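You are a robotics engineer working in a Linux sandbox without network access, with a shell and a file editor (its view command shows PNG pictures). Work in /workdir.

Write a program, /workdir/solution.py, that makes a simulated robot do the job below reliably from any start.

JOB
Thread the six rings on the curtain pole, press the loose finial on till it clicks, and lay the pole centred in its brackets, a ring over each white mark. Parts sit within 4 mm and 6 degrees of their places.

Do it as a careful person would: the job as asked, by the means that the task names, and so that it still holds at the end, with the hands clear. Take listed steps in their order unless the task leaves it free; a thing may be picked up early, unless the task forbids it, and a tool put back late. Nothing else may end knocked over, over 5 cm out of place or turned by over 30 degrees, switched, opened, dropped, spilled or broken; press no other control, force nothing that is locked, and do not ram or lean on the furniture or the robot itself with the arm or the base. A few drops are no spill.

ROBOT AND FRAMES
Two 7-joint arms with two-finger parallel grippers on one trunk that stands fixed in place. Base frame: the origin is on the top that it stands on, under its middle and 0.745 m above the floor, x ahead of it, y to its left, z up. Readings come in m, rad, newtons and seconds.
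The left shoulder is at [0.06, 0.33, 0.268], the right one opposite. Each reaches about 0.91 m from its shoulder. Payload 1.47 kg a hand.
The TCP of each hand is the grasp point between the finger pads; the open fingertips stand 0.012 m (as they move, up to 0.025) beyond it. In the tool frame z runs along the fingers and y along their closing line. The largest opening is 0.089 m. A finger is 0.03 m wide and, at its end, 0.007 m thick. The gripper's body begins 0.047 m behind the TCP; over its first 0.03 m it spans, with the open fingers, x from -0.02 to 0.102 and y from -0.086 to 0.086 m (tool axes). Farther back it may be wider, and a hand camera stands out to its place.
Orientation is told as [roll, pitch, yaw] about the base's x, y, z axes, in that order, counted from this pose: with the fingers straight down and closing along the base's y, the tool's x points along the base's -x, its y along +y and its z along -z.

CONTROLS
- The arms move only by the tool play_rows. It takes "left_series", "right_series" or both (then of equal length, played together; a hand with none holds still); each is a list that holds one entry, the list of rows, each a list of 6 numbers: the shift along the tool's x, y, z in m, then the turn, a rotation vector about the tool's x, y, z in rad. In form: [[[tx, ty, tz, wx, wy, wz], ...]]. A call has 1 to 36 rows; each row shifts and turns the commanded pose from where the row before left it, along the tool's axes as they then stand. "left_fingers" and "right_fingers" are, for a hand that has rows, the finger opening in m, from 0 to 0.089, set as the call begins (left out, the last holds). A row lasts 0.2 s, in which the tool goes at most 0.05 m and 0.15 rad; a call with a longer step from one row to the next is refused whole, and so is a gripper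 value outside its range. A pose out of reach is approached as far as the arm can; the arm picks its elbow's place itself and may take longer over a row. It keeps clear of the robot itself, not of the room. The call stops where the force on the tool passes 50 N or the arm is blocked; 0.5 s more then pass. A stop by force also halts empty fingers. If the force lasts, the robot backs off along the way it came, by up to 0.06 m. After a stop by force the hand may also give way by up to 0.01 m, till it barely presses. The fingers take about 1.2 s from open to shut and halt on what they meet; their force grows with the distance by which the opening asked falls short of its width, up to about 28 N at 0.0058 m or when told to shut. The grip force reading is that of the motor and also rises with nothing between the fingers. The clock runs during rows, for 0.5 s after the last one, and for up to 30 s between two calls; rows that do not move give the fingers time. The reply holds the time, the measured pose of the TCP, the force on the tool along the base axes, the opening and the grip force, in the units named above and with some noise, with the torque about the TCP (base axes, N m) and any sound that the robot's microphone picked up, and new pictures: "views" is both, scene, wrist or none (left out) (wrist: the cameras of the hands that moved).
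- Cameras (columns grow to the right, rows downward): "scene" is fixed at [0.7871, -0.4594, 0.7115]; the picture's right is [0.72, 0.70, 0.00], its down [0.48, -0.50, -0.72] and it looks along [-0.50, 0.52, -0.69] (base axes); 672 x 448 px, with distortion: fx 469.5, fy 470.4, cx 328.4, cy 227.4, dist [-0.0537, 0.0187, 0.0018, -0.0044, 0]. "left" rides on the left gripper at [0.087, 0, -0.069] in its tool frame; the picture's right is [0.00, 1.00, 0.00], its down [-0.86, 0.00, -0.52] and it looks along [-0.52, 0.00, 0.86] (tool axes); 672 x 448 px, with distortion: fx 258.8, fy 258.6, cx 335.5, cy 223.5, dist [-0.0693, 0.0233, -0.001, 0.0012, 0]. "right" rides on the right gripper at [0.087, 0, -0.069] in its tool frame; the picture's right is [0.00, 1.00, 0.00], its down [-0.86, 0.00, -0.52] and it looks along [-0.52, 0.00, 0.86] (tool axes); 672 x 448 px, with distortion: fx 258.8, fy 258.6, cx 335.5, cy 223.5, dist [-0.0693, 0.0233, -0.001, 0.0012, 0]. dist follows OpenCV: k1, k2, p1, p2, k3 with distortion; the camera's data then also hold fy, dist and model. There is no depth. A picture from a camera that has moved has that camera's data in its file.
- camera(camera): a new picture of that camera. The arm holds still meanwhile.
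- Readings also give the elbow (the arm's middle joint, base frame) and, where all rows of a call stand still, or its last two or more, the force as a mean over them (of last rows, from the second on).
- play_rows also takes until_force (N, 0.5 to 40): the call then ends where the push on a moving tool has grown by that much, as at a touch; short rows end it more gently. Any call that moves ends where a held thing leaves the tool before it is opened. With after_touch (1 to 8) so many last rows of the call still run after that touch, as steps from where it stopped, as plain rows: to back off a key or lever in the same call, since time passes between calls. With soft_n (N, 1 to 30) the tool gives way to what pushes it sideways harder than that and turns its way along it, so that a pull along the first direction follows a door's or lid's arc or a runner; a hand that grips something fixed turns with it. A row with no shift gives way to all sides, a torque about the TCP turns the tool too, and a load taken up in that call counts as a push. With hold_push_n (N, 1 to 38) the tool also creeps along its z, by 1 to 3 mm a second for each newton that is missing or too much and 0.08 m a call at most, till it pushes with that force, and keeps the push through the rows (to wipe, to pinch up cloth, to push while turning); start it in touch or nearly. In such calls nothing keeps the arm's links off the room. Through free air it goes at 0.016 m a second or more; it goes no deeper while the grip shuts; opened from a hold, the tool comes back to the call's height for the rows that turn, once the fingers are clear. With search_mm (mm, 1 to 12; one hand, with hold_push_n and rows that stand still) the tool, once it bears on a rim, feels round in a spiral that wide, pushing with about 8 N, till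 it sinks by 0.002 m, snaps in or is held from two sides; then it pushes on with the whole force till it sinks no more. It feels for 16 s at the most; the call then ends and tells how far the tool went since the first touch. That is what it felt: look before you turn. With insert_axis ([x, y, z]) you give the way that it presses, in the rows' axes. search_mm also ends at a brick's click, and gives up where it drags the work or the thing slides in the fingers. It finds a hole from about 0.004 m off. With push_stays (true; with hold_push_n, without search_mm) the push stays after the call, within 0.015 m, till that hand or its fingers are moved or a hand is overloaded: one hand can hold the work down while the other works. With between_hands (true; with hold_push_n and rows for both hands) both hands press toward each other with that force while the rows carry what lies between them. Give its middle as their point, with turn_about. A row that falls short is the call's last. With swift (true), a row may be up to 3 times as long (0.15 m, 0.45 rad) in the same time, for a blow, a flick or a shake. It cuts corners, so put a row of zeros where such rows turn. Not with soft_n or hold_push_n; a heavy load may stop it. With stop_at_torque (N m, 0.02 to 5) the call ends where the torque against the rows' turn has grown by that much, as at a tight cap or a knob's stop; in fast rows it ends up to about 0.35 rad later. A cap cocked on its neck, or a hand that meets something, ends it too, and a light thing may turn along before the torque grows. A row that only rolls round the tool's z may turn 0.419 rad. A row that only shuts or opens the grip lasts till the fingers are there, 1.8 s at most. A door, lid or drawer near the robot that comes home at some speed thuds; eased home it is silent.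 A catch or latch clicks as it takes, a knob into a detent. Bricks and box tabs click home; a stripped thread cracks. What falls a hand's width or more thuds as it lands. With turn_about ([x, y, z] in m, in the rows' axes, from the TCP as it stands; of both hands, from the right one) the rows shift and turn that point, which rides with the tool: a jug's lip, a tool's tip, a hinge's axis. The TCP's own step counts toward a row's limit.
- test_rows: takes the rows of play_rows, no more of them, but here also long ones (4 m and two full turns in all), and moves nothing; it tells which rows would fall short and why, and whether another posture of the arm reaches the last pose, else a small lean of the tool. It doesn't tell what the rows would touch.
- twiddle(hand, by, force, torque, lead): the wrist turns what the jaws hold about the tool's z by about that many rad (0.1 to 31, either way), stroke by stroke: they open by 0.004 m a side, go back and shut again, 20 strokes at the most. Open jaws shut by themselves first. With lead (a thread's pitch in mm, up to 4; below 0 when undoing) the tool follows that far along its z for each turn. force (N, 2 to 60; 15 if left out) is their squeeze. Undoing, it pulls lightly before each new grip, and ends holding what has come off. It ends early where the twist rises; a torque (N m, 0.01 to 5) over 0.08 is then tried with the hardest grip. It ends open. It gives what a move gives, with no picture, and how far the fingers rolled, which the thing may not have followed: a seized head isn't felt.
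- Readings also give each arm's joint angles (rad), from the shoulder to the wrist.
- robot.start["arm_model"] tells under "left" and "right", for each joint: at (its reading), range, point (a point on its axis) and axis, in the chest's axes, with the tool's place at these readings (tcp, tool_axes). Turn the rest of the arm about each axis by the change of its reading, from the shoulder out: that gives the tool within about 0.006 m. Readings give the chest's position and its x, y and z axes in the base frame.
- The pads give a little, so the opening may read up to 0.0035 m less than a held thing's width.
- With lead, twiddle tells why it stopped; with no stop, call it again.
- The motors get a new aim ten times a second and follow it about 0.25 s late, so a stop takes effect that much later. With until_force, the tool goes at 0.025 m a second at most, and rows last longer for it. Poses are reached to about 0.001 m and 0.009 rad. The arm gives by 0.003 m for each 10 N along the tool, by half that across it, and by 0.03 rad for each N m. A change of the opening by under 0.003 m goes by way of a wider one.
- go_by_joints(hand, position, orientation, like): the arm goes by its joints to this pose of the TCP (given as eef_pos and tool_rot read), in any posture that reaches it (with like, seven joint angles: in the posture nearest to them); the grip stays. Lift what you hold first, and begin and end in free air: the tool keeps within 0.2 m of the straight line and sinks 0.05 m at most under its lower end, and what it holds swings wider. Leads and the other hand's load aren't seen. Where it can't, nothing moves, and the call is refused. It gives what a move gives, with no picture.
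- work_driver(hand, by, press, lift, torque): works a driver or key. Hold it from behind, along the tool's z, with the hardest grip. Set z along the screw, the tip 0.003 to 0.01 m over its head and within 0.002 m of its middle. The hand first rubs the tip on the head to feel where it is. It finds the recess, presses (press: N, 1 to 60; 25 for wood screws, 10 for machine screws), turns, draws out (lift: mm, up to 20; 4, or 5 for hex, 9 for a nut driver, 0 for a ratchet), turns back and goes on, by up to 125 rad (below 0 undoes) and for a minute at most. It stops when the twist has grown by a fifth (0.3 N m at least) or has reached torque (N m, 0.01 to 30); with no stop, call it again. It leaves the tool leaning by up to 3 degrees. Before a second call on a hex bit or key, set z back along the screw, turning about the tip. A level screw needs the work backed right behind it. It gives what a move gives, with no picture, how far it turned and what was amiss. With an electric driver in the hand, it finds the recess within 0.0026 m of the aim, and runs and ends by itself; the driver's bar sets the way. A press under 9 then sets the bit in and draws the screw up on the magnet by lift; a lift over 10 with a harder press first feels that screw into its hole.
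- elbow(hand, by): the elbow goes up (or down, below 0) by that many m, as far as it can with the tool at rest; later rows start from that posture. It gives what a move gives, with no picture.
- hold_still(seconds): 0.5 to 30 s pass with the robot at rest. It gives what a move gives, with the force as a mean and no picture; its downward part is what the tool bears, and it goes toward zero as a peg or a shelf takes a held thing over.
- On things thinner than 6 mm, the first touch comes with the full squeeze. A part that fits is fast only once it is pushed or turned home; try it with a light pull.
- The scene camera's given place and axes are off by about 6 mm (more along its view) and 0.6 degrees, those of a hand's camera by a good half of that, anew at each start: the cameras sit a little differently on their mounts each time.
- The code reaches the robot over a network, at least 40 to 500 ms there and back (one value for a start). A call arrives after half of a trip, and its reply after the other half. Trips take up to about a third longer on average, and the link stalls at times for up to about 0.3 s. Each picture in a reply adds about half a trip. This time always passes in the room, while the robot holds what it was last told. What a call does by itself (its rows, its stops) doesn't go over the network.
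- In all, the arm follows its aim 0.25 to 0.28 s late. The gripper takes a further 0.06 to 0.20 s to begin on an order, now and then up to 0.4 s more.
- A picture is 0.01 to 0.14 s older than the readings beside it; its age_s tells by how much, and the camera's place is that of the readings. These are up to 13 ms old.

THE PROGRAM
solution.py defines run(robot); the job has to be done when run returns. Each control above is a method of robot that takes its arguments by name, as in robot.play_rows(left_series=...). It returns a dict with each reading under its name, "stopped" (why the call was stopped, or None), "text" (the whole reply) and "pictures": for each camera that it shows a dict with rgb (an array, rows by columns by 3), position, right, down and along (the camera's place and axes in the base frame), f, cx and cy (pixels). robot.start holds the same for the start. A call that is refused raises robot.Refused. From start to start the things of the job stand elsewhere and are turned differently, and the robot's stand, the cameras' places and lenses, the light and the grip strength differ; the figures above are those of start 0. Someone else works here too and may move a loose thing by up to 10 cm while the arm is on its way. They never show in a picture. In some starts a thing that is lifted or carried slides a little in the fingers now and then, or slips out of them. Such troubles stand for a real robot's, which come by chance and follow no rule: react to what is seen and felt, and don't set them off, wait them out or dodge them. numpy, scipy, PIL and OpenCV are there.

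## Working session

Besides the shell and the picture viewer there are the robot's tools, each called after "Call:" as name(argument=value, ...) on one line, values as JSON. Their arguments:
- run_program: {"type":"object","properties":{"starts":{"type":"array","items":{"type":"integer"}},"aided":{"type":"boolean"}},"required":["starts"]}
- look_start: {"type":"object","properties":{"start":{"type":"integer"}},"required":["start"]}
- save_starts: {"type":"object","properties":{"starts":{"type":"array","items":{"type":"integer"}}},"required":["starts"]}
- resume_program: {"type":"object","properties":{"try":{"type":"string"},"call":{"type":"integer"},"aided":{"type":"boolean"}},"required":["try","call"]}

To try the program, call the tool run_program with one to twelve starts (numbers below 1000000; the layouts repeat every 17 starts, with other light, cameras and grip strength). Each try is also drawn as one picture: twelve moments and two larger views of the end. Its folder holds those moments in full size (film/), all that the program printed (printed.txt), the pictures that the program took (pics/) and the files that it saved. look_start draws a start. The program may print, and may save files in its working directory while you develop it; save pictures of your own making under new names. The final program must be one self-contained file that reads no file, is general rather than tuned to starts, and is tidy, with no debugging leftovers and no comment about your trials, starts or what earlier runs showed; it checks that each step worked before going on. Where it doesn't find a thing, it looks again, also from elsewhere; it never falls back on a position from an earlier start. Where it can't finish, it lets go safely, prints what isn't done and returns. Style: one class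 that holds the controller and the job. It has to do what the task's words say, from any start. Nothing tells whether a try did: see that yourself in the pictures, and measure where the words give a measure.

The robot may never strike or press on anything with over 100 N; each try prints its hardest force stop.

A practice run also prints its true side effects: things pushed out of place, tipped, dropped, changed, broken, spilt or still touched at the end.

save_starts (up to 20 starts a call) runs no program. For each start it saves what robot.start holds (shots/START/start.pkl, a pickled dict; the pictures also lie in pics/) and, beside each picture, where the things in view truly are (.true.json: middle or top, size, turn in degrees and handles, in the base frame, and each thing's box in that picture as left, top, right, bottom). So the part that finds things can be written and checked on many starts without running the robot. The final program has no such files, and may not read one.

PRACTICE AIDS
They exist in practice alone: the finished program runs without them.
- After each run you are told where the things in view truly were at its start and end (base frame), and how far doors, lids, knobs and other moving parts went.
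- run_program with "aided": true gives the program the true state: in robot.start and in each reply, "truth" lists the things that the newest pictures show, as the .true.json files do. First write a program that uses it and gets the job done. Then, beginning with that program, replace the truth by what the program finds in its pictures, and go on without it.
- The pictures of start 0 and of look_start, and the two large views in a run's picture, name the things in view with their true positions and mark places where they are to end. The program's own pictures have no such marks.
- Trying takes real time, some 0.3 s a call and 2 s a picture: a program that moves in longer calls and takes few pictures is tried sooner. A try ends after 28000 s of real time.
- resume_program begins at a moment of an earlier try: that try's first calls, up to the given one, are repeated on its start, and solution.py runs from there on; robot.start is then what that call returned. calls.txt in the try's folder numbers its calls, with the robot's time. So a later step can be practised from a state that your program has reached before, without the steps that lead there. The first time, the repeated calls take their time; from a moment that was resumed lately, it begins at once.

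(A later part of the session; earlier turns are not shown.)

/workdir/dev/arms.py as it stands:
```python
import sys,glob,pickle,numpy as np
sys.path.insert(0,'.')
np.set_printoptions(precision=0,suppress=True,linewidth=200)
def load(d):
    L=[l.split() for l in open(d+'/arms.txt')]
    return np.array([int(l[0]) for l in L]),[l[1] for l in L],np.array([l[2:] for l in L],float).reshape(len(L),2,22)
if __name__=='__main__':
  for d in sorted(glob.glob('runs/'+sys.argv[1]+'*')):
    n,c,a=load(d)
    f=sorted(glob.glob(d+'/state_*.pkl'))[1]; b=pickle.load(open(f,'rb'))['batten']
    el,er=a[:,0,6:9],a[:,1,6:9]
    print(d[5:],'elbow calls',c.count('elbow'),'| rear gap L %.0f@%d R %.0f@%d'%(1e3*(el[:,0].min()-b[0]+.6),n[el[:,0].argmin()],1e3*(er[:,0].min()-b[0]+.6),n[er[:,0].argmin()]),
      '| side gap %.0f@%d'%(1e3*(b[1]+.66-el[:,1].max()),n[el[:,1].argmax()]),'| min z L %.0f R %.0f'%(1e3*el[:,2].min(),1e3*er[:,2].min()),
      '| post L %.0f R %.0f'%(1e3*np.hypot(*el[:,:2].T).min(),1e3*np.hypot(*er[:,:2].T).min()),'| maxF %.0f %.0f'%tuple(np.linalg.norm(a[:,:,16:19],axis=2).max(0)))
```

Call:
run_program(starts=[46,47,48,49,50,51,52,53,54,58,60,61], aided=true)

```text
start 46: the program ran to its end; ended at 656 s after 461 calls; force stops 0; side effects: none; picture: runs/033_start46/film.png
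truly, at the start (base frame, m): curtain pole middle [0.481, -0.109, 0.037], turned 180.0 degrees; curtain ring middle [0.5, 0.24, 0.034], turned 0.0 degrees; curtain ring middle [0.458, 0.24, 0.034], turned 0.0 degrees; curtain ring middle [0.416, 0.24, 0.034], turned 0.0 degrees; curtain ring middle [0.374, 0.24, 0.034], turned 0.0 degrees; curtain ring middle [0.332, 0.24, 0.034], turned 0.0 degrees; curtain ring middle [0.29, 0.24, 0.034], turned 0.0 degrees; loose finial middle [0.353, -0.439, 0.037], turned -96.0 degrees; blue work board middle [0.395, -0.09, 0.018], turned 90.0 degrees; curtain batten middle [0.345, -0.09, 0.049], turned 90.0 degrees
truly, at the end (base frame, m): curtain pole middle [0.346, -0.108, 0.075], turned 180.0 degrees; curtain ring middle [0.345, -0.265, 0.064], turned -92.0 degrees; curtain ring middle [0.345, -0.18, 0.064], turned -91.0 degrees; curtain ring middle [0.346, -0.12, 0.064], turned -92.0 degrees; curtain ring middle [0.346, -0.06, 0.064], turned -92.0 degrees; curtain ring middle [0.346, 0.001, 0.064], turned -93.0 degrees; curtain ring middle [0.347, 0.084, 0.064], turned -91.0 degrees; loose finial middle [0.347, 0.13, 0.075], turned 180.0 degrees
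Setback: the left arm fell short.
Done: the pole lies centred in its brackets, with a ring over each mark.

start 47: the program ran to its end; ended at 574 s after 408 calls; force stops 0; side effects: none; picture: runs/033_start47/film.png
truly, at the start (base frame, m): curtain pole middle [0.531, -0.159, 0.037], turned 180.0 degrees; curtain ring middle [0.55, 0.19, 0.034], turned 0.0 degrees; curtain ring middle [0.508, 0.19, 0.034], turned 0.0 degrees; curtain ring middle [0.466, 0.19, 0.034], turned 0.0 degrees; curtain ring middle [0.424, 0.19, 0.034], turned 0.0 degrees; curtain ring middle [0.382, 0.19, 0.034], turned 0.0 degrees; curtain ring middle [0.34, 0.19, 0.034], turned 0.0 degrees; loose finial middle [0.324, -0.292, 0.037], turned 61.0 degrees; curtain batten middle [0.395, -0.14, 0.049], turned 90.0 degrees; blue work board middle [0.445, -0.14, 0.018], turned 90.0 degrees
truly, at the end (base frame, m): curtain pole middle [0.395, -0.158, 0.075], turned 180.0 degrees; curtain ring middle [0.395, -0.315, 0.064], turned -89.0 degrees; curtain ring middle [0.395, -0.231, 0.064], turned -90.0 degrees; curtain ring middle [0.394, -0.17, 0.064], turned -91.0 degrees; curtain ring middle [0.394, -0.111, 0.064], turned -90.0 degrees; curtain ring middle [0.393, -0.05, 0.064], turned -90.0 degrees; curtain ring middle [0.395, 0.036, 0.064], turned -89.0 degrees; loose finial middle [0.395, 0.081, 0.075], turned 0.0 degrees
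Done: the pole lies centred in its brackets, with a ring over each mark.

start 48: the program ran to its end; ended at 303 s after 204 calls; force stops 0; side effects: pressed on wallx- with the arm or base; picture: runs/033_start48/film.png
truly, at the start (base frame, m): curtain pole middle [0.431, -0.159, 0.037], turned 180.0 degrees; curtain ring middle [0.45, 0.19, 0.034], turned 0.0 degrees; curtain ring middle [0.408, 0.19, 0.034], turned 0.0 degrees; curtain ring middle [0.366, 0.19, 0.034], turned 0.0 degrees; curtain ring middle [0.324, 0.19, 0.034], turned 0.0 degrees; curtain ring middle [0.282, 0.19, 0.034], turned 0.0 degrees; curtain ring middle [0.24, 0.19, 0.034], turned 0.0 degrees; loose finial middle [0.408, -0.508, 0.037], turned -84.0 degrees; curtain batten middle [0.295, -0.14, 0.049], turned 90.0 degrees; blue work board middle [0.345, -0.14, 0.018], turned 90.0 degrees
truly, at the end (base frame, m): curtain pole middle [0.431, -0.158, 0.042], turned 168.0 degrees; curtain ring middle [0.433, -0.176, 0.038], turned -91.0 degrees; curtain ring middle [0.433, -0.134, 0.04], turned -91.0 degrees; curtain ring middle [0.433, -0.092, 0.042], turned -89.0 degrees; curtain ring middle [0.433, -0.049, 0.043], turned -89.0 degrees; curtain ring middle [0.432, -0.01, 0.059], turned -91.0 degrees; curtain ring middle [0.431, 0.036, 0.047], turned -90.0 degrees; loose finial middle [0.392, -0.428, 0.024], turned 6.0 degrees
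Setback: the right hand lost what it held.
Setback: the left arm was stopped (stopped in row 6 (left hand): the arm was blocked (forearm on something outside); the commanded pose is now the mea
Setback: the left arm was stopped (stopped in row 2 (left hand): the arm was blocked (forearm on something outside); the commanded pose is now the mea
Setback: the left arm was stopped (stopped in row 2 (left hand): the arm was blocked (forearm on something outside); the commanded pose is now the mea
Setback: the left arm was stopped (stopped in row 2 (left hand): the arm was blocked (forearm on something outside); the commanded pose is now the mea
Setback: the left arm was stopped (stopped in row 2 (left hand): the arm was blocked (forearm on something outside); the commanded pose is now the mea
Setback: the left arm was stopped (stopped in row 2 (left hand): the arm was blocked (forearm on something outside); the commanded pose is now the mea
Setback: the left arm was stopped (stopped in row 2 (left hand): the arm was blocked (forearm on something outside); the commanded pose is now the mea
Setback: the left arm was stopped (stopped in row 2 (left hand): the arm was blocked (forearm on something outside); the commanded pose is now the mea
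Not done: pressing the finial on, laying the pole in its brackets, centring the pole and its rings.

start 49: the program ran to its end; ended at 603 s after 434 calls; force stops 0; side effects: none; picture: runs/033_start49/film.png
truly, at the start (base frame, m): curtain pole middle [0.531, -0.159, 0.037], turned 180.0 degrees; curtain ring middle [0.55, 0.19, 0.034], turned 0.0 degrees; curtain ring middle [0.508, 0.19, 0.034], turned 0.0 degrees; curtain ring middle [0.466, 0.19, 0.034], turned 0.0 degrees; curtain ring middle [0.424, 0.19, 0.034], turned 0.0 degrees; curtain ring middle [0.382, 0.19, 0.034], turned 0.0 degrees; curtain ring middle [0.34, 0.19, 0.034], turned 0.0 degrees; loose finial middle [0.412, -0.602, 0.028], turned 13.0 degrees; curtain batten middle [0.395, -0.14, 0.049], turned 90.0 degrees; blue work board middle [0.445, -0.14, 0.018], turned 90.0 degrees
truly, at the end (base frame, m): curtain pole middle [0.395, -0.159, 0.075], turned 180.0 degrees; curtain ring middle [0.394, -0.315, 0.064], turned -90.0 degrees; curtain ring middle [0.394, -0.23, 0.064], turned -91.0 degrees; curtain ring middle [0.396, -0.17, 0.064], turned -91.0 degrees; curtain ring middle [0.394, -0.111, 0.064], turned -89.0 degrees; curtain ring middle [0.394, -0.05, 0.064], turned -91.0 degrees; curtain ring middle [0.396, 0.035, 0.064], turned -92.0 degrees; loose finial middle [0.396, 0.08, 0.075], turned 0.0 degrees
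Done: the pole lies centred in its brackets, with a ring over each mark.

start 50: the program ran to its end; ended at 596 s after 415 calls; force stops 0; side effects: none; picture: runs/033_start50/film.png
truly, at the start (base frame, m): curtain pole middle [0.531, -0.059, 0.037], turned 180.0 degrees; curtain ring middle [0.55, 0.29, 0.034], turned 0.0 degrees; curtain ring middle [0.508, 0.29, 0.034], turned 0.0 degrees; curtain ring middle [0.466, 0.29, 0.034], turned 0.0 degrees; curtain ring middle [0.424, 0.29, 0.034], turned 0.0 degrees; curtain ring middle [0.382, 0.29, 0.034], turned 0.0 degrees; curtain ring middle [0.34, 0.29, 0.034], turned 0.0 degrees; loose finial middle [0.481, -0.382, 0.037], turned 139.0 degrees; curtain batten middle [0.395, -0.04, 0.049], turned 90.0 degrees; blue work board middle [0.445, -0.04, 0.018], turned 90.0 degrees
truly, at the end (base frame, m): curtain pole middle [0.395, -0.06, 0.075], turned -180.0 degrees; curtain ring middle [0.396, -0.214, 0.064], turned -89.0 degrees; curtain ring middle [0.395, -0.129, 0.064], turned -89.0 degrees; curtain ring middle [0.396, -0.069, 0.064], turned -89.0 degrees; curtain ring middle [0.395, -0.009, 0.064], turned -89.0 degrees; curtain ring middle [0.394, 0.05, 0.064], turned -88.0 degrees; curtain ring middle [0.394, 0.134, 0.064], turned -90.0 degrees; loose finial middle [0.394, 0.179, 0.075], turned -180.0 degrees
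Done: the pole lies centred in its brackets, with a ring over each mark.

start 51: the program ran to its end; ended at 793 s after 459 calls; force stops 0; side effects: none; picture: runs/033_start51/film.png
truly, at the start (base frame, m): curtain pole middle [0.431, -0.109, 0.037], turned 180.0 degrees; curtain ring middle [0.45, 0.24, 0.034], turned 0.0 degrees; curtain ring middle [0.408, 0.24, 0.034], turned 0.0 degrees; curtain ring middle [0.366, 0.24, 0.034], turned 0.0 degrees; curtain ring middle [0.324, 0.24, 0.034], turned 0.0 degrees; curtain ring middle [0.282, 0.24, 0.034], turned 0.0 degrees; curtain ring middle [0.24, 0.24, 0.034], turned 0.0 degrees; loose finial middle [0.21, -0.149, 0.037], turned 146.0 degrees; blue work board middle [0.345, -0.09, 0.018], turned 90.0 degrees; curtain batten middle [0.295, -0.09, 0.049], turned 90.0 degrees
truly, at the end (base frame, m): curtain pole middle [0.294, -0.108, 0.075], turned 180.0 degrees; curtain ring middle [0.292, -0.265, 0.064], turned -90.0 degrees; curtain ring middle [0.293, -0.181, 0.064], turned -91.0 degrees; curtain ring middle [0.295, -0.121, 0.064], turned -91.0 degrees; curtain ring middle [0.293, -0.061, 0.064], turned -90.0 degrees; curtain ring middle [0.294, -0.001, 0.064], turned -89.0 degrees; curtain ring middle [0.296, 0.086, 0.064], turned -92.0 degrees; loose finial middle [0.296, 0.131, 0.075], turned 0.0 degrees
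Setback: the left arm fell short.
Done: the pole lies centred in its brackets, with a ring over each mark.

start 52: the program ran to its end; ended at 682 s after 443 calls; force stops 0; side effects: none; picture: runs/033_start52/film.png
truly, at the start (base frame, m): curtain pole middle [0.531, -0.109, 0.037], turned 180.0 degrees; curtain ring middle [0.55, 0.24, 0.034], turned 0.0 degrees; curtain ring middle [0.508, 0.24, 0.034], turned 0.0 degrees; curtain ring middle [0.466, 0.24, 0.034], turned 0.0 degrees; curtain ring middle [0.424, 0.24, 0.034], turned 0.0 degrees; curtain ring middle [0.382, 0.24, 0.034], turned 0.0 degrees; curtain ring middle [0.34, 0.24, 0.034], turned 0.0 degrees; loose finial middle [0.463, -0.183, 0.037], turned -146.0 degrees; curtain batten middle [0.395, -0.09, 0.049], turned 90.0 degrees; blue work board middle [0.445, -0.09, 0.018], turned 90.0 degrees
truly, at the end (base frame, m): curtain pole middle [0.394, -0.109, 0.075], turned 180.0 degrees; curtain ring middle [0.393, -0.265, 0.064], turned -89.0 degrees; curtain ring middle [0.393, -0.181, 0.064], turned -90.0 degrees; curtain ring middle [0.393, -0.121, 0.064], turned -89.0 degrees; curtain ring middle [0.393, -0.06, 0.064], turned -91.0 degrees; curtain ring middle [0.393, 0.0, 0.064], turned -89.0 degrees; curtain ring middle [0.393, 0.085, 0.064], turned -90.0 degrees; loose finial middle [0.394, 0.129, 0.075], turned 180.0 degrees
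Done: the pole lies centred in its brackets, with a ring over each mark.

start 53: the program ran to its end; ended at 720 s after 472 calls; force stops 0; side effects: none; picture: runs/033_start53/film.png
truly, at the start (base frame, m): curtain pole middle [0.531, -0.159, 0.037], turned 180.0 degrees; curtain ring middle [0.55, 0.19, 0.034], turned 0.0 degrees; curtain ring middle [0.508, 0.19, 0.034], turned 0.0 degrees; curtain ring middle [0.466, 0.19, 0.034], turned 0.0 degrees; curtain ring middle [0.424, 0.19, 0.034], turned 0.0 degrees; curtain ring middle [0.382, 0.19, 0.034], turned 0.0 degrees; curtain ring middle [0.34, 0.19, 0.034], turned 0.0 degrees; loose finial middle [0.351, -0.498, 0.037], turned 25.0 degrees; curtain batten middle [0.395, -0.14, 0.049], turned 90.0 degrees; blue work board middle [0.445, -0.14, 0.018], turned 90.0 degrees
truly, at the end (base frame, m): curtain pole middle [0.396, -0.157, 0.075], turned 180.0 degrees; curtain ring middle [0.396, -0.314, 0.064], turned -91.0 degrees; curtain ring middle [0.395, -0.23, 0.064], turned -91.0 degrees; curtain ring middle [0.395, -0.17, 0.064], turned -91.0 degrees; curtain ring middle [0.396, -0.111, 0.064], turned -90.0 degrees; curtain ring middle [0.395, -0.052, 0.064], turned -89.0 degrees; curtain ring middle [0.398, 0.035, 0.064], turned -90.0 degrees; loose finial middle [0.397, 0.082, 0.075], turned 0.0 degrees
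Done: the pole lies centred in its brackets, with a ring over each mark.

start 54: the program ran to its end; ended at 840 s after 453 calls; force stops 0; side effects: none; picture: runs/033_start54/film.png
truly, at the start (base frame, m): curtain pole middle [0.481, -0.159, 0.037], turned 180.0 degrees; curtain ring middle [0.5, 0.19, 0.034], turned 0.0 degrees; curtain ring middle [0.458, 0.19, 0.034], turned 0.0 degrees; curtain ring middle [0.416, 0.19, 0.034], turned 0.0 degrees; curtain ring middle [0.374, 0.19, 0.034], turned 0.0 degrees; curtain ring middle [0.332, 0.19, 0.034], turned 0.0 degrees; curtain ring middle [0.29, 0.19, 0.034], turned 0.0 degrees; loose finial middle [0.284, -0.431, 0.037], turned -26.0 degrees; blue work board middle [0.395, -0.14, 0.018], turned 90.0 degrees; curtain batten middle [0.345, -0.14, 0.049], turned 90.0 degrees
truly, at the end (base frame, m): curtain pole middle [0.345, -0.16, 0.075], turned 180.0 degrees; curtain ring middle [0.346, -0.314, 0.064], turned -90.0 degrees; curtain ring middle [0.346, -0.23, 0.064], turned -90.0 degrees; curtain ring middle [0.346, -0.169, 0.064], turned -91.0 degrees; curtain ring middle [0.345, -0.111, 0.064], turned -90.0 degrees; curtain ring middle [0.344, -0.049, 0.064], turned -89.0 degrees
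Setback: the left arm fell short.
Done: the pole lies centred in its brackets, with a ring over each mark.

start 58: the program ran to its end; ended at 691 s after 484 calls; force stops 0; side effects: none; picture: runs/033_start58/film.png
truly, at the start (base frame, m): curtain pole middle [0.481, -0.109, 0.037], turned 180.0 degrees; curtain ring middle [0.5, 0.24, 0.034], turned 0.0 degrees; curtain ring middle [0.458, 0.24, 0.034], turned 0.0 degrees; curtain ring middle [0.416, 0.24, 0.034], turned 0.0 degrees; curtain ring middle [0.374, 0.24, 0.034], turned 0.0 degrees; curtain ring middle [0.332, 0.24, 0.034], turned 0.0 degrees; curtain ring middle [0.29, 0.24, 0.034], turned 0.0 degrees; loose finial middle [0.392, -0.375, 0.037], turned -172.0 degrees; blue work board middle [0.395, -0.09, 0.018], turned 90.0 degrees; curtain batten middle [0.345, -0.09, 0.049], turned 90.0 degrees
truly, at the end (base frame, m): curtain pole middle [0.346, -0.108, 0.075], turned -180.0 degrees; curtain ring middle [0.347, -0.264, 0.064], turned -89.0 degrees; curtain ring middle [0.345, -0.18, 0.064], turned -89.0 degrees; curtain ring middle [0.345, -0.12, 0.064], turned -90.0 degrees; curtain ring middle [0.344, -0.059, 0.064], turned -89.0 degrees; curtain ring middle [0.345, 0.0, 0.064], turned -89.0 degrees; curtain ring middle [0.345, 0.085, 0.064], turned -89.0 degrees; loose finial middle [0.345, 0.131, 0.075], turned -180.0 degrees
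Setback: the pole met a ring.
Setback: the rings were no longer where they had been.
Setback: the left arm fell short.
Done: the pole lies centred in its brackets, with a ring over each mark.

start 60: the program ran to its end; ended at 456 s after 288 calls; force stops 0; side effects: cp pole on the floor; cp finial on the floor; cp ring1 on the floor; cp ring2 on the floor; cp ring3 on the floor; cp ring4 on the floor; picture: runs/033_start60/film.png
truly, at the start (base frame, m): curtain pole middle [0.481, -0.209, 0.037], turned 180.0 degrees; curtain ring middle [0.5, 0.14, 0.034], turned 0.0 degrees; curtain ring middle [0.458, 0.14, 0.034], turned 0.0 degrees; curtain ring middle [0.416, 0.14, 0.034], turned 0.0 degrees; curtain ring middle [0.374, 0.14, 0.034], turned 0.0 degrees; curtain ring middle [0.332, 0.14, 0.034], turned 0.0 degrees; curtain ring middle [0.29, 0.14, 0.034], turned 0.0 degrees; loose finial middle [0.451, -0.478, 0.037], turned 176.0 degrees; curtain batten middle [0.345, -0.19, 0.049], turned 90.0 degrees; blue work board middle [0.395, -0.19, 0.018], turned 90.0 degrees
truly, at the end (base frame, m): curtain ring middle [0.238, 0.347, 0.004], turned -153.0 degrees; loose finial middle [0.706, 0.043, -0.73], turned 128.0 degrees
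Setback: the right hand lost what it held.
Setback: the loose finial was not found.
Setback: the loose finial was not found.
Setback: the loose finial was not found.
Setback: the loose finial was not found.
Setback: the left hand lost what it held.
Setback: the left arm was stopped (stopped in row 3 (left hand): the arm was blocked (forearm on something outside); the commanded pose is now the mea
Setback: the left arm was stopped (stopped in row 3 (left hand): the arm was blocked (forearm on something outside); the commanded pose is now the mea
Setback: the left arm was stopped (stopped in row 4 (left hand): the arm was blocked (forearm on something outside); the commanded pose is now the mea
Not done: pressing the finial on, laying the pole in its brackets, centring the pole and its rings.

start 61: the program ran to its end; ended at 584 s after 396 calls; force stops 0; side effects: none; picture: runs/033_start61/film.png
truly, at the start (base frame, m): curtain pole middle [0.481, -0.159, 0.037], turned 180.0 degrees; curtain ring middle [0.5, 0.19, 0.034], turned 0.0 degrees; curtain ring middle [0.458, 0.19, 0.034], turned 0.0 degrees; curtain ring middle [0.416, 0.19, 0.034], turned 0.0 degrees; curtain ring middle [0.374, 0.19, 0.034], turned 0.0 degrees; curtain ring middle [0.332, 0.19, 0.034], turned 0.0 degrees; curtain ring middle [0.29, 0.19, 0.034], turned 0.0 degrees; loose finial middle [0.401, -0.561, 0.015], turned 13.0 degrees; curtain batten middle [0.345, -0.14, 0.049], turned 90.0 degrees; blue work board middle [0.395, -0.14, 0.018], turned 90.0 degrees
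truly, at the end (base frame, m): curtain pole middle [0.343, -0.16, 0.075], turned -180.0 degrees; curtain ring middle [0.345, -0.314, 0.064], turned -91.0 degrees; curtain ring middle [0.345, -0.23, 0.064], turned -89.0 degrees; curtain ring middle [0.344, -0.17, 0.064], turned -91.0 degrees; curtain ring middle [0.345, -0.11, 0.064], turned -89.0 degrees; curtain ring middle [0.343, -0.049, 0.064], turned -89.0 degrees; curtain ring middle [0.344, 0.036, 0.064], turned -90.0 degrees; loose finial middle [0.343, 0.079, 0.075], turned 0.0 degrees
Done: the pole lies centred in its brackets, with a ring over each mark.
```

```bash
cd /workdir && cp dev/p1.py tmp/p1_033.py && cp dev/p2.py tmp/p2_033.py; python3 dev/arms.py 033; for s in 48 60; do echo == $s; sed -n '14,70p' runs/033_start$s/log.txt | cut -c1-170; done
```

```text
033_start46 elbow calls 24 | rear gap L 260@6 R 201@199 | side gap 88@162 | min z L 392 R 498 | post L 195 R 255 | maxF 4 4
033_start47 elbow calls 10 | rear gap L 214@2 R 179@116 | side gap 103@1 | min z L 341 R 472 | post L 232 R 277 | maxF 5 5
033_start48 elbow calls 18 | rear gap L 253@129 R 250@8 | side gap 66@166 | min z L 433 R 538 | post L 190 R 292 | maxF 3 2
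033_start49 elbow calls 12 | rear gap L 198@1 R 176@217 | side gap 123@1 | min z L 344 R 460 | post L 212 R 293 | maxF 4 3
033_start50 elbow calls 10 | rear gap L 177@1 R 184@3 | side gap 160@1 | min z L 359 R 456 | post L 247 R 252 | maxF 3 3
033_start51 elbow calls 37 | rear gap L 258@118 R 239@7 | side gap 80@172 | min z L 422 R 504 | post L 196 R 265 | maxF 4 3
033_start52 elbow calls 10 | rear gap L 212@2 R 183@3 | side gap 150@1 | min z L 352 R 469 | post L 228 R 269 | maxF 4 4
033_start53 elbow calls 14 | rear gap L 212@2 R 177@188 | side gap 127@1 | min z L 335 R 462 | post L 188 R 274 | maxF 3 3
033_start54 elbow calls 33 | rear gap L 249@1 R 205@222 | side gap 119@1 | min z L 391 R 475 | post L 148 R 286 | maxF 5 4
033_start58 elbow calls 24 | rear gap L 249@175 R 208@261 | side gap 79@226 | min z L 406 R 487 | post L 196 R 280 | maxF 3 3
033_start60 elbow calls 30 | rear gap L 259@23 R 206@9 | side gap 81@275 | min z L 381 R 513 | post L 212 R 247 | maxF 4 4
033_start61 elbow calls 17 | rear gap L 257@117 R 206@6 | side gap 141@39 | min z L 394 R 474 | post L 157 R 291 | maxF 3 3
== 48
[89 123s]   aim (np.float64(-0.006000000000000002), 0, 0.005) [73.9 64.1 73.3 51.3 38.6 57.2]
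[92 129s]  held pole tip moved [-0.3  0.6 -1. ] err [ 1.4  0.7 -0.4] tilt 90.3/90 yaw 179.7/-90.0 0.72
[92 129s]   aim (np.float64(-0.00592593574669778), 0, 0.008) [71.9 63.6 72.  55.4 38.  51.7]
[95 132s]   aim (np.float64(0.139), 0, 0.005) [71.9 63.6 72.  55.4 38.  51.7]
[98 139s]  held pole tip moved [-0.6 -0.4  0. ] err [ 0.7  0.1 -1. ] tilt 89.7/90 yaw -179.8/-93.0 0.75
[98 139s] threaded [-34.8   7.2  49.2  91.2 133.2 175.2] [61.6 51.3 70.9 48.3 36.9 41.5] [3.3 2.9 2.6 2.2 1.9 1.6]
[107 150s] finial [ 112.7 -368.5   48. ] err [-0.5 -0.7 -0. ] tilt 0.0/0 0.75 0.84
[114 161s]     shut right 33.4
[115 163s] finial grip [  0.   0. 150.] [ 0.  0. 10.] 0.034 True 1.00
[128 181s]  held finial at [-2.2  0.5 10.7] [ 3.8 -0.6 57.2] moved [-3.3  0.6  0.9] [ 3.9 -0.5 -0.1] err [-2.4  0.9 -0.4] tilt 29.7/31
Setback: the right hand lost what it held.
[154 218s] finial [  61.4 -236.2   25.6] err [-2.  -1.6 -2.5] tilt 68.2/82 0.67 0.70
[163 234s]     shut right 31.8
[164 235s] finial grip [  0.   15.  -59.5] [ 0.  0. 13.] 0.034 True 2.15
Setback: the left arm was stopped (stopped in row 6 (left hand): the arm was blocked (forearm on something outside); the commanded pose is now the measured one).
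Setback: the left arm was stopped (stopped in row 2 (left hand): the arm was blocked (forearm on something outside); the commanded pose is now the measured one).
Setback: the left arm was stopped (stopped in row 2 (left hand): the arm was blocked (forearm on something outside); the commanded pose is now the measured one).
Setback: the left arm was stopped (stopped in row 2 (left hand): the arm was blocked (forearm on something outside); the commanded pose is now the measured one).
Setback: the left arm was stopped (stopped in row 2 (left hand): the arm was blocked (forearm on something outside); the commanded pose is now the measured one).
Setback: the left arm was stopped (stopped in row 2 (left hand): the arm was blocked (forearm on something outside); the commanded pose is now the measured one).
Setback: the left arm was stopped (stopped in row 2 (left hand): the arm was blocked (forearm on something outside); the commanded pose is now the measured one).
Setback: the left arm was stopped (stopped in row 2 (left hand): the arm was blocked (forearm on something outside); the commanded pose is now the measured one).
[186 268s]    touch right [-0.3 -0.5  2. ] [1.1, 0.5, 0.7] [0.01, 0.0, 0.0]
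[197 293s]    touch left [0.1 0.2 4.4] [-0.6, 0.8, 1.0] [0.0, 0.0, -0.01]
Not done: pressing the finial on, laying the pole in its brackets, centring the pole and its rings.
== 60
[89 148s]   aim (np.float64(-0.006000000000000002), 0, 0.005) [68.4 55.6 67.8 65.2 44.8 71.9]
[92 154s]  held pole tip moved [ 0.2  0.4 -1.6] err [-0.2 -0.2  0.8] tilt 90.4/90 yaw -179.8/-89.0 0.74
[92 154s]   aim (np.float64(-0.006707171946475271), 0, 0.008) [65.6 55.5 65.9 68.5 60.6 62.9]
[95 159s]   aim (np.float64(0.139), 0, 0.005) [65.6 55.5 65.9 68.5 60.6 62.9]
[98 166s]  held pole tip moved [-0.4  1.2 -0.7] err [0.  0.3 0.1] tilt 90.2/90 yaw 179.8/-90.0 0.74
[98 166s] threaded [-35.1   6.9  48.9  90.9 132.9 174.9] [59.9 54.  72.5 59.  33.9 53.8] [1.6 1.6 1.6 1.6 1.7 1.7]
[107 181s] finial [ 106.3 -287.9   48.8] err [ 0.2 -0.1  0.8] tilt 0.0/0 0.64 0.83
[114 195s]     shut right 33.1
[115 197s] finial grip [  0.   0. 165.] [ 0.  0. 10.] 0.034 True 1.01
Setback: the right hand lost what it held.
   >> [123] heard: thud
[152 255s] finial grip [  0.   0. 165.] [ 0.  0. 10.] 0.034 True 1.01
Setback: the loose finial was not found.
[182 298s] finial grip [  0.   0. 165.] [ 0.  0. 10.] 0.034 True 1.01
Setback: the loose finial was not found.
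[212 342s] finial grip [  0.   0. 165.] [ 0.  0. 10.] 0.034 True 1.01
Setback: the loose finial was not found.
[242 386s] finial grip [  0.   0. 165.] [ 0.  0. 10.] 0.034 True 1.01
Setback: the loose finial was not found.
[260 413s] finial grip [  0.   0. 165.] [ 0.  0. 10.] 0.034 True 1.01
Setback: the left hand lost what it held.
   >> [261] heard: thud, thud, thud, thud
Setback: the left arm was stopped (stopped in row 3 (left hand): the arm was blocked (forearm on something outside); the commanded pose is now the measured one).
Setback: the left arm was stopped (stopped in row 3 (left hand): the arm was blocked (forearm on something outside); the commanded pose is now the measured one).
Setback: the left arm was stopped (stopped in row 4 (left hand): the arm was blocked (forearm on something outside); the commanded pose is now the measured one).
Not done: pressing the finial on, laying the pole in its brackets, centring the pole and its rings.
```

```bash
cd /workdir && for s in 46 51 54 58; do echo == $s; grep -B5 -A1 "fell short" runs/033_start$s/log.txt | cut -c1-200; done; echo; sed -n '1,40p' runs/033_start58/log.txt | cut -c1-190
```

```text
== 46
   >> [147] heard: snap
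[148 219s]   depth 18.5 True [0.6, -0.3, -1.1]
   >> [157] left hand out of reach, approached as far as the arm can: row 8 (row 8: joint 1 at its end (1 is at the shoulder); short by 0.013 
   >> [159] left hand out of reach, approached as far as the arm can: row 1 (row 1: joint 1 at its end (1 is at the shoulder); short by 0.011 
[159 236s] lay [ 72.9 149.2 211.5] rings [-34.3   7.7  49.7  91.7 133.7 175.7] [] []
Setback: the left arm fell short.
[174 258s]    off right [ 0.8 -4.1 -0.5] [0.007, 0.281, 0.37, 1.606, 0.22, 1.571, 0.785]
== 51
[153 271s]   depth 15.7 False [-0.8, -1.1, -0.4]
   >> [155] heard: snap
[156 278s]   depth 19.0 True [-0.2, -2.7, -1.1]
   >> [169] left hand out of reach, approached as far as the arm can: row 2 (row 2: joint 1 at its end (1 is at the shoulder); short by 0.003 
[169 301s] lay [ 76.8 132.4 208.6] rings [-34.5   7.5  49.5  91.5 133.5 175.5] [] []
Setback: the left arm fell short.
[185 330s]    off right [ 0.3 -3.  -3.4] [-0.03, 0.12, 0.415, 1.812, 0.271, 1.527, 0.777]
== 54
   >> [177] left hand out of reach, approached as far as the arm can: row 1 (row 1: joint 1 at its end (1 is at the shoulder); short by 0.014 
   >> [179] left hand out of reach, approached as far as the arm can: row 1 (row 1: joint 1 at its end (1 is at the shoulder); short by 0.013 
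   >> [181] left hand out of reach, approached as far as the arm can: row 1 (row 1: joint 1 at its end (1 is at the shoulder); short by 0.014 
   >> [182] left hand out of reach, approached as far as the arm can: row 1 (row 1: joint 1 at its end (1 is at the shoulder); short by 0.013 
[182 345s] lay [ 71.4 180.3 209.4] rings [-34.6   7.4  49.4  91.4 133.4 175.4] [] []
Setback: the left arm fell short.
[201 377s]   batten [ 0.5 -0.5 -0.1] 0.98
== 58
[212 313s]    touch right [ 0.2 -2.9 -0.8] [0.2, -0.2, -1.5] [-0.06, 0.02, -0.03]
[212 313s]   depth 17.9 True [0.2, -0.2, -1.5]
   >> [221] left hand out of reach, approached as far as the arm can: row 8 (row 8: joint 1 at its end (1 is at the shoulder); short by 0.012 
   >> [223] left hand out of reach, approached as far as the arm can: row 1 (row 1: joint 1 at its end (1 is at the shoulder); short by 0.013 
[223 330s] lay [ 69.8 152.3 210.6] rings [-31.7  10.3  52.3  94.3 136.3 178.3] [] []
Setback: the left arm fell short.
[240 351s]   batten [ 0.5 -0.5 -0. ] 0.97

[7 14s]    off right [ 1.6 -3.8 -3.5] [0.188, -0.483, 0.504, 2.443, 0.248, 1.143, 0.538]
[38 56s] survey [345.7 -89.4   3.8] {'left': array([-2.4,  1.4, -8.5, -4.4,  4.4,  2.9]), 'right': array([-0.6, -0.2,  1.5,  0.2,  2.7,  1.4])} {'right': array([-18.4,  -4. ], dtype=float32)
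[47 67s] rack [ 48.7 329.7  30.5] [-1000.     -4.3     0. ] [86.8 69.5 92.7 79.1 69.7 69.5]
[53 75s]    off left [-3.1  5.  -2.9] [0.822, 0.155, 0.063, 1.822, -0.009, 1.166, 0.883]
[54 75s] pole [136.1  -0.5  37.2] err [0.9 0.  0.1] tilt 90.0/90 yaw 90.3/180.0 0.69 0.89
[63 88s] round ('left', -0.07, 28) 0.74
[64 90s]     shut left 15.4
[65 93s]   aim (np.float64(-0.13), 0.11, 0.025) 
[74 106s]  held pole tip moved [-0.6  0.8 -0. ] err [0.7 0.2 1.8] tilt 90.1/90 yaw -179.8/-90.0 0.65
[74 106s]   aim (np.float64(-0.13), 0.035, 0.015) 
[77 108s]  held pole tip moved [-0.4 -0.4  1.1] err [ 0.3 -0.4  1.7] tilt 90.0/90 yaw -179.8/-90.0 0.75
[77 108s]   aim (np.float64(-0.1299525074408069), 0, 0.008) [67.9 60.6 72.9 66.8 52.2 76.8]
[80 113s]   aim (np.float64(-0.12000000000000001), 0, 0.005) [67.9 60.6 72.9 66.8 52.2 76.8]
[83 114s]  held pole tip moved [0.8 0.2 0.2] err [1.1 0.1 1.6] tilt 90.0/90 yaw -179.7/-90.0 0.73
[83 114s]   aim (np.float64(-0.1207266080455465), 0, 0.008) [66.3 59.9 73.4 59.  53.7 73.6]
[86 118s]   aim (np.float64(-0.006000000000000002), 0, 0.005) [66.3 59.9 73.4 59.  53.7 73.6]
[89 123s]  held pole tip moved [-0.4 -0.8 -0.2] err [1.  0.2 1.3] tilt 89.9/90 yaw -179.7/-91.0 0.75
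[89 123s]   aim (np.float64(-0.007573104651634216), 0, 0.008) [65.1 60.7 74.3 68.4 61.4 57. ]
[92 126s]   aim (np.float64(0.139), 0, 0.005) [65.1 60.7 74.3 68.4 61.4 57. ]
[96 136s]    touch left [ 8.3 -0.  -0.1] [0.7, 1.2, -1.5] [0.01, 0.01, -0.01]
Setback: the pole met a ring.
[99 143s]   aim (np.float64(-0.13), 0, 0.005) [65.1 60.7 74.3 68.4 61.4 57. ]
[101 155s]   aim (np.float64(-0.13), 0.11, 0.025) [65.1 60.7 74.3 68.4 61.4 57. ]
[108 163s]  held pole tip moved [1.3 0.2 6.8] err [1.1 0.1 1.3] tilt 87.6/88 yaw -179.8/-102.0 0.66
[108 163s]   aim (np.float64(-0.13), 0.035, 0.015) [65.1 60.7 74.3 68.4 61.4 57. ]
[111 165s]   aim (np.float64(-0.13), 0, 0.005) [70.3 46.2 70.7 14.9 34.3 69.4]
   >> [119] right hand out of reach, approached as far as the arm can: row 2 (row 2: the arm would meet the other arm; short by 0.007 m and 0.
[119 180s]    off right [ 29.7 -13.4  34.8] [0.62, 0.417, 0.447, 1.627, -0.194, 1.143, 2.082]
[123 182s] rack [ 50.6 331.2  30.5] [-999.9  -10.2    0. ] [61.1 52.1 66.3 50.3 50.2 62.9]
Setback: the rings were no longer where they had been.
[127 189s]    off right [ 3.1 -0.7  3.9] [-0.105, -0.159, -0.307, 2.129, -0.051, 1.159, -0.387]
[127 189s]   aim (np.float64(-0.13), 0, 0.005) [70.3 46.2 70.7 14.9 34.3 69.4]
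[128 190s]   aim (np.float64(-0.13), 0.11, 0.025) [70.3 46.2 70.7 14.9 34.3 69.4]
[135 199s]  held pole tip moved [-0.4  0.2 -0.1] err [1.1 0.2 1.6] tilt 89.9/90 yaw -179.3/-90.0 0.65
[135 199s]   aim (np.float64(-0.13), 0.035, 0.015) [70.3 46.2 70.7 14.9 34.3 69.4]
[138 201s]  held pole tip moved [-0.1 -0.2  0.7] err [0.3 0.5 2.6] tilt 90.1/90 yaw -179.3/-89.0 0.76
[138 201s]   aim (np.float64(-0.131022515829717), 0, 0.008) [43.7 66.2 66.4 50.7 58.1 79.5]
[141 205s]   aim (np.float64(-0.12000000000000001), 0, 0.005) [43.7 66.2 66.4 50.7 58.1 79.5]
[144 207s]  held pole tip moved [-0.1  0.3 -0.1] err [-0.  -0.1  2. ] tilt 89.9/90 yaw -179.2/-90.0 0.73
[144 207s]   aim (np.float64(-0.1197088015066766), 0, 0.008) [45.8 67.4 61.3 47.1 57.  68.1]
```

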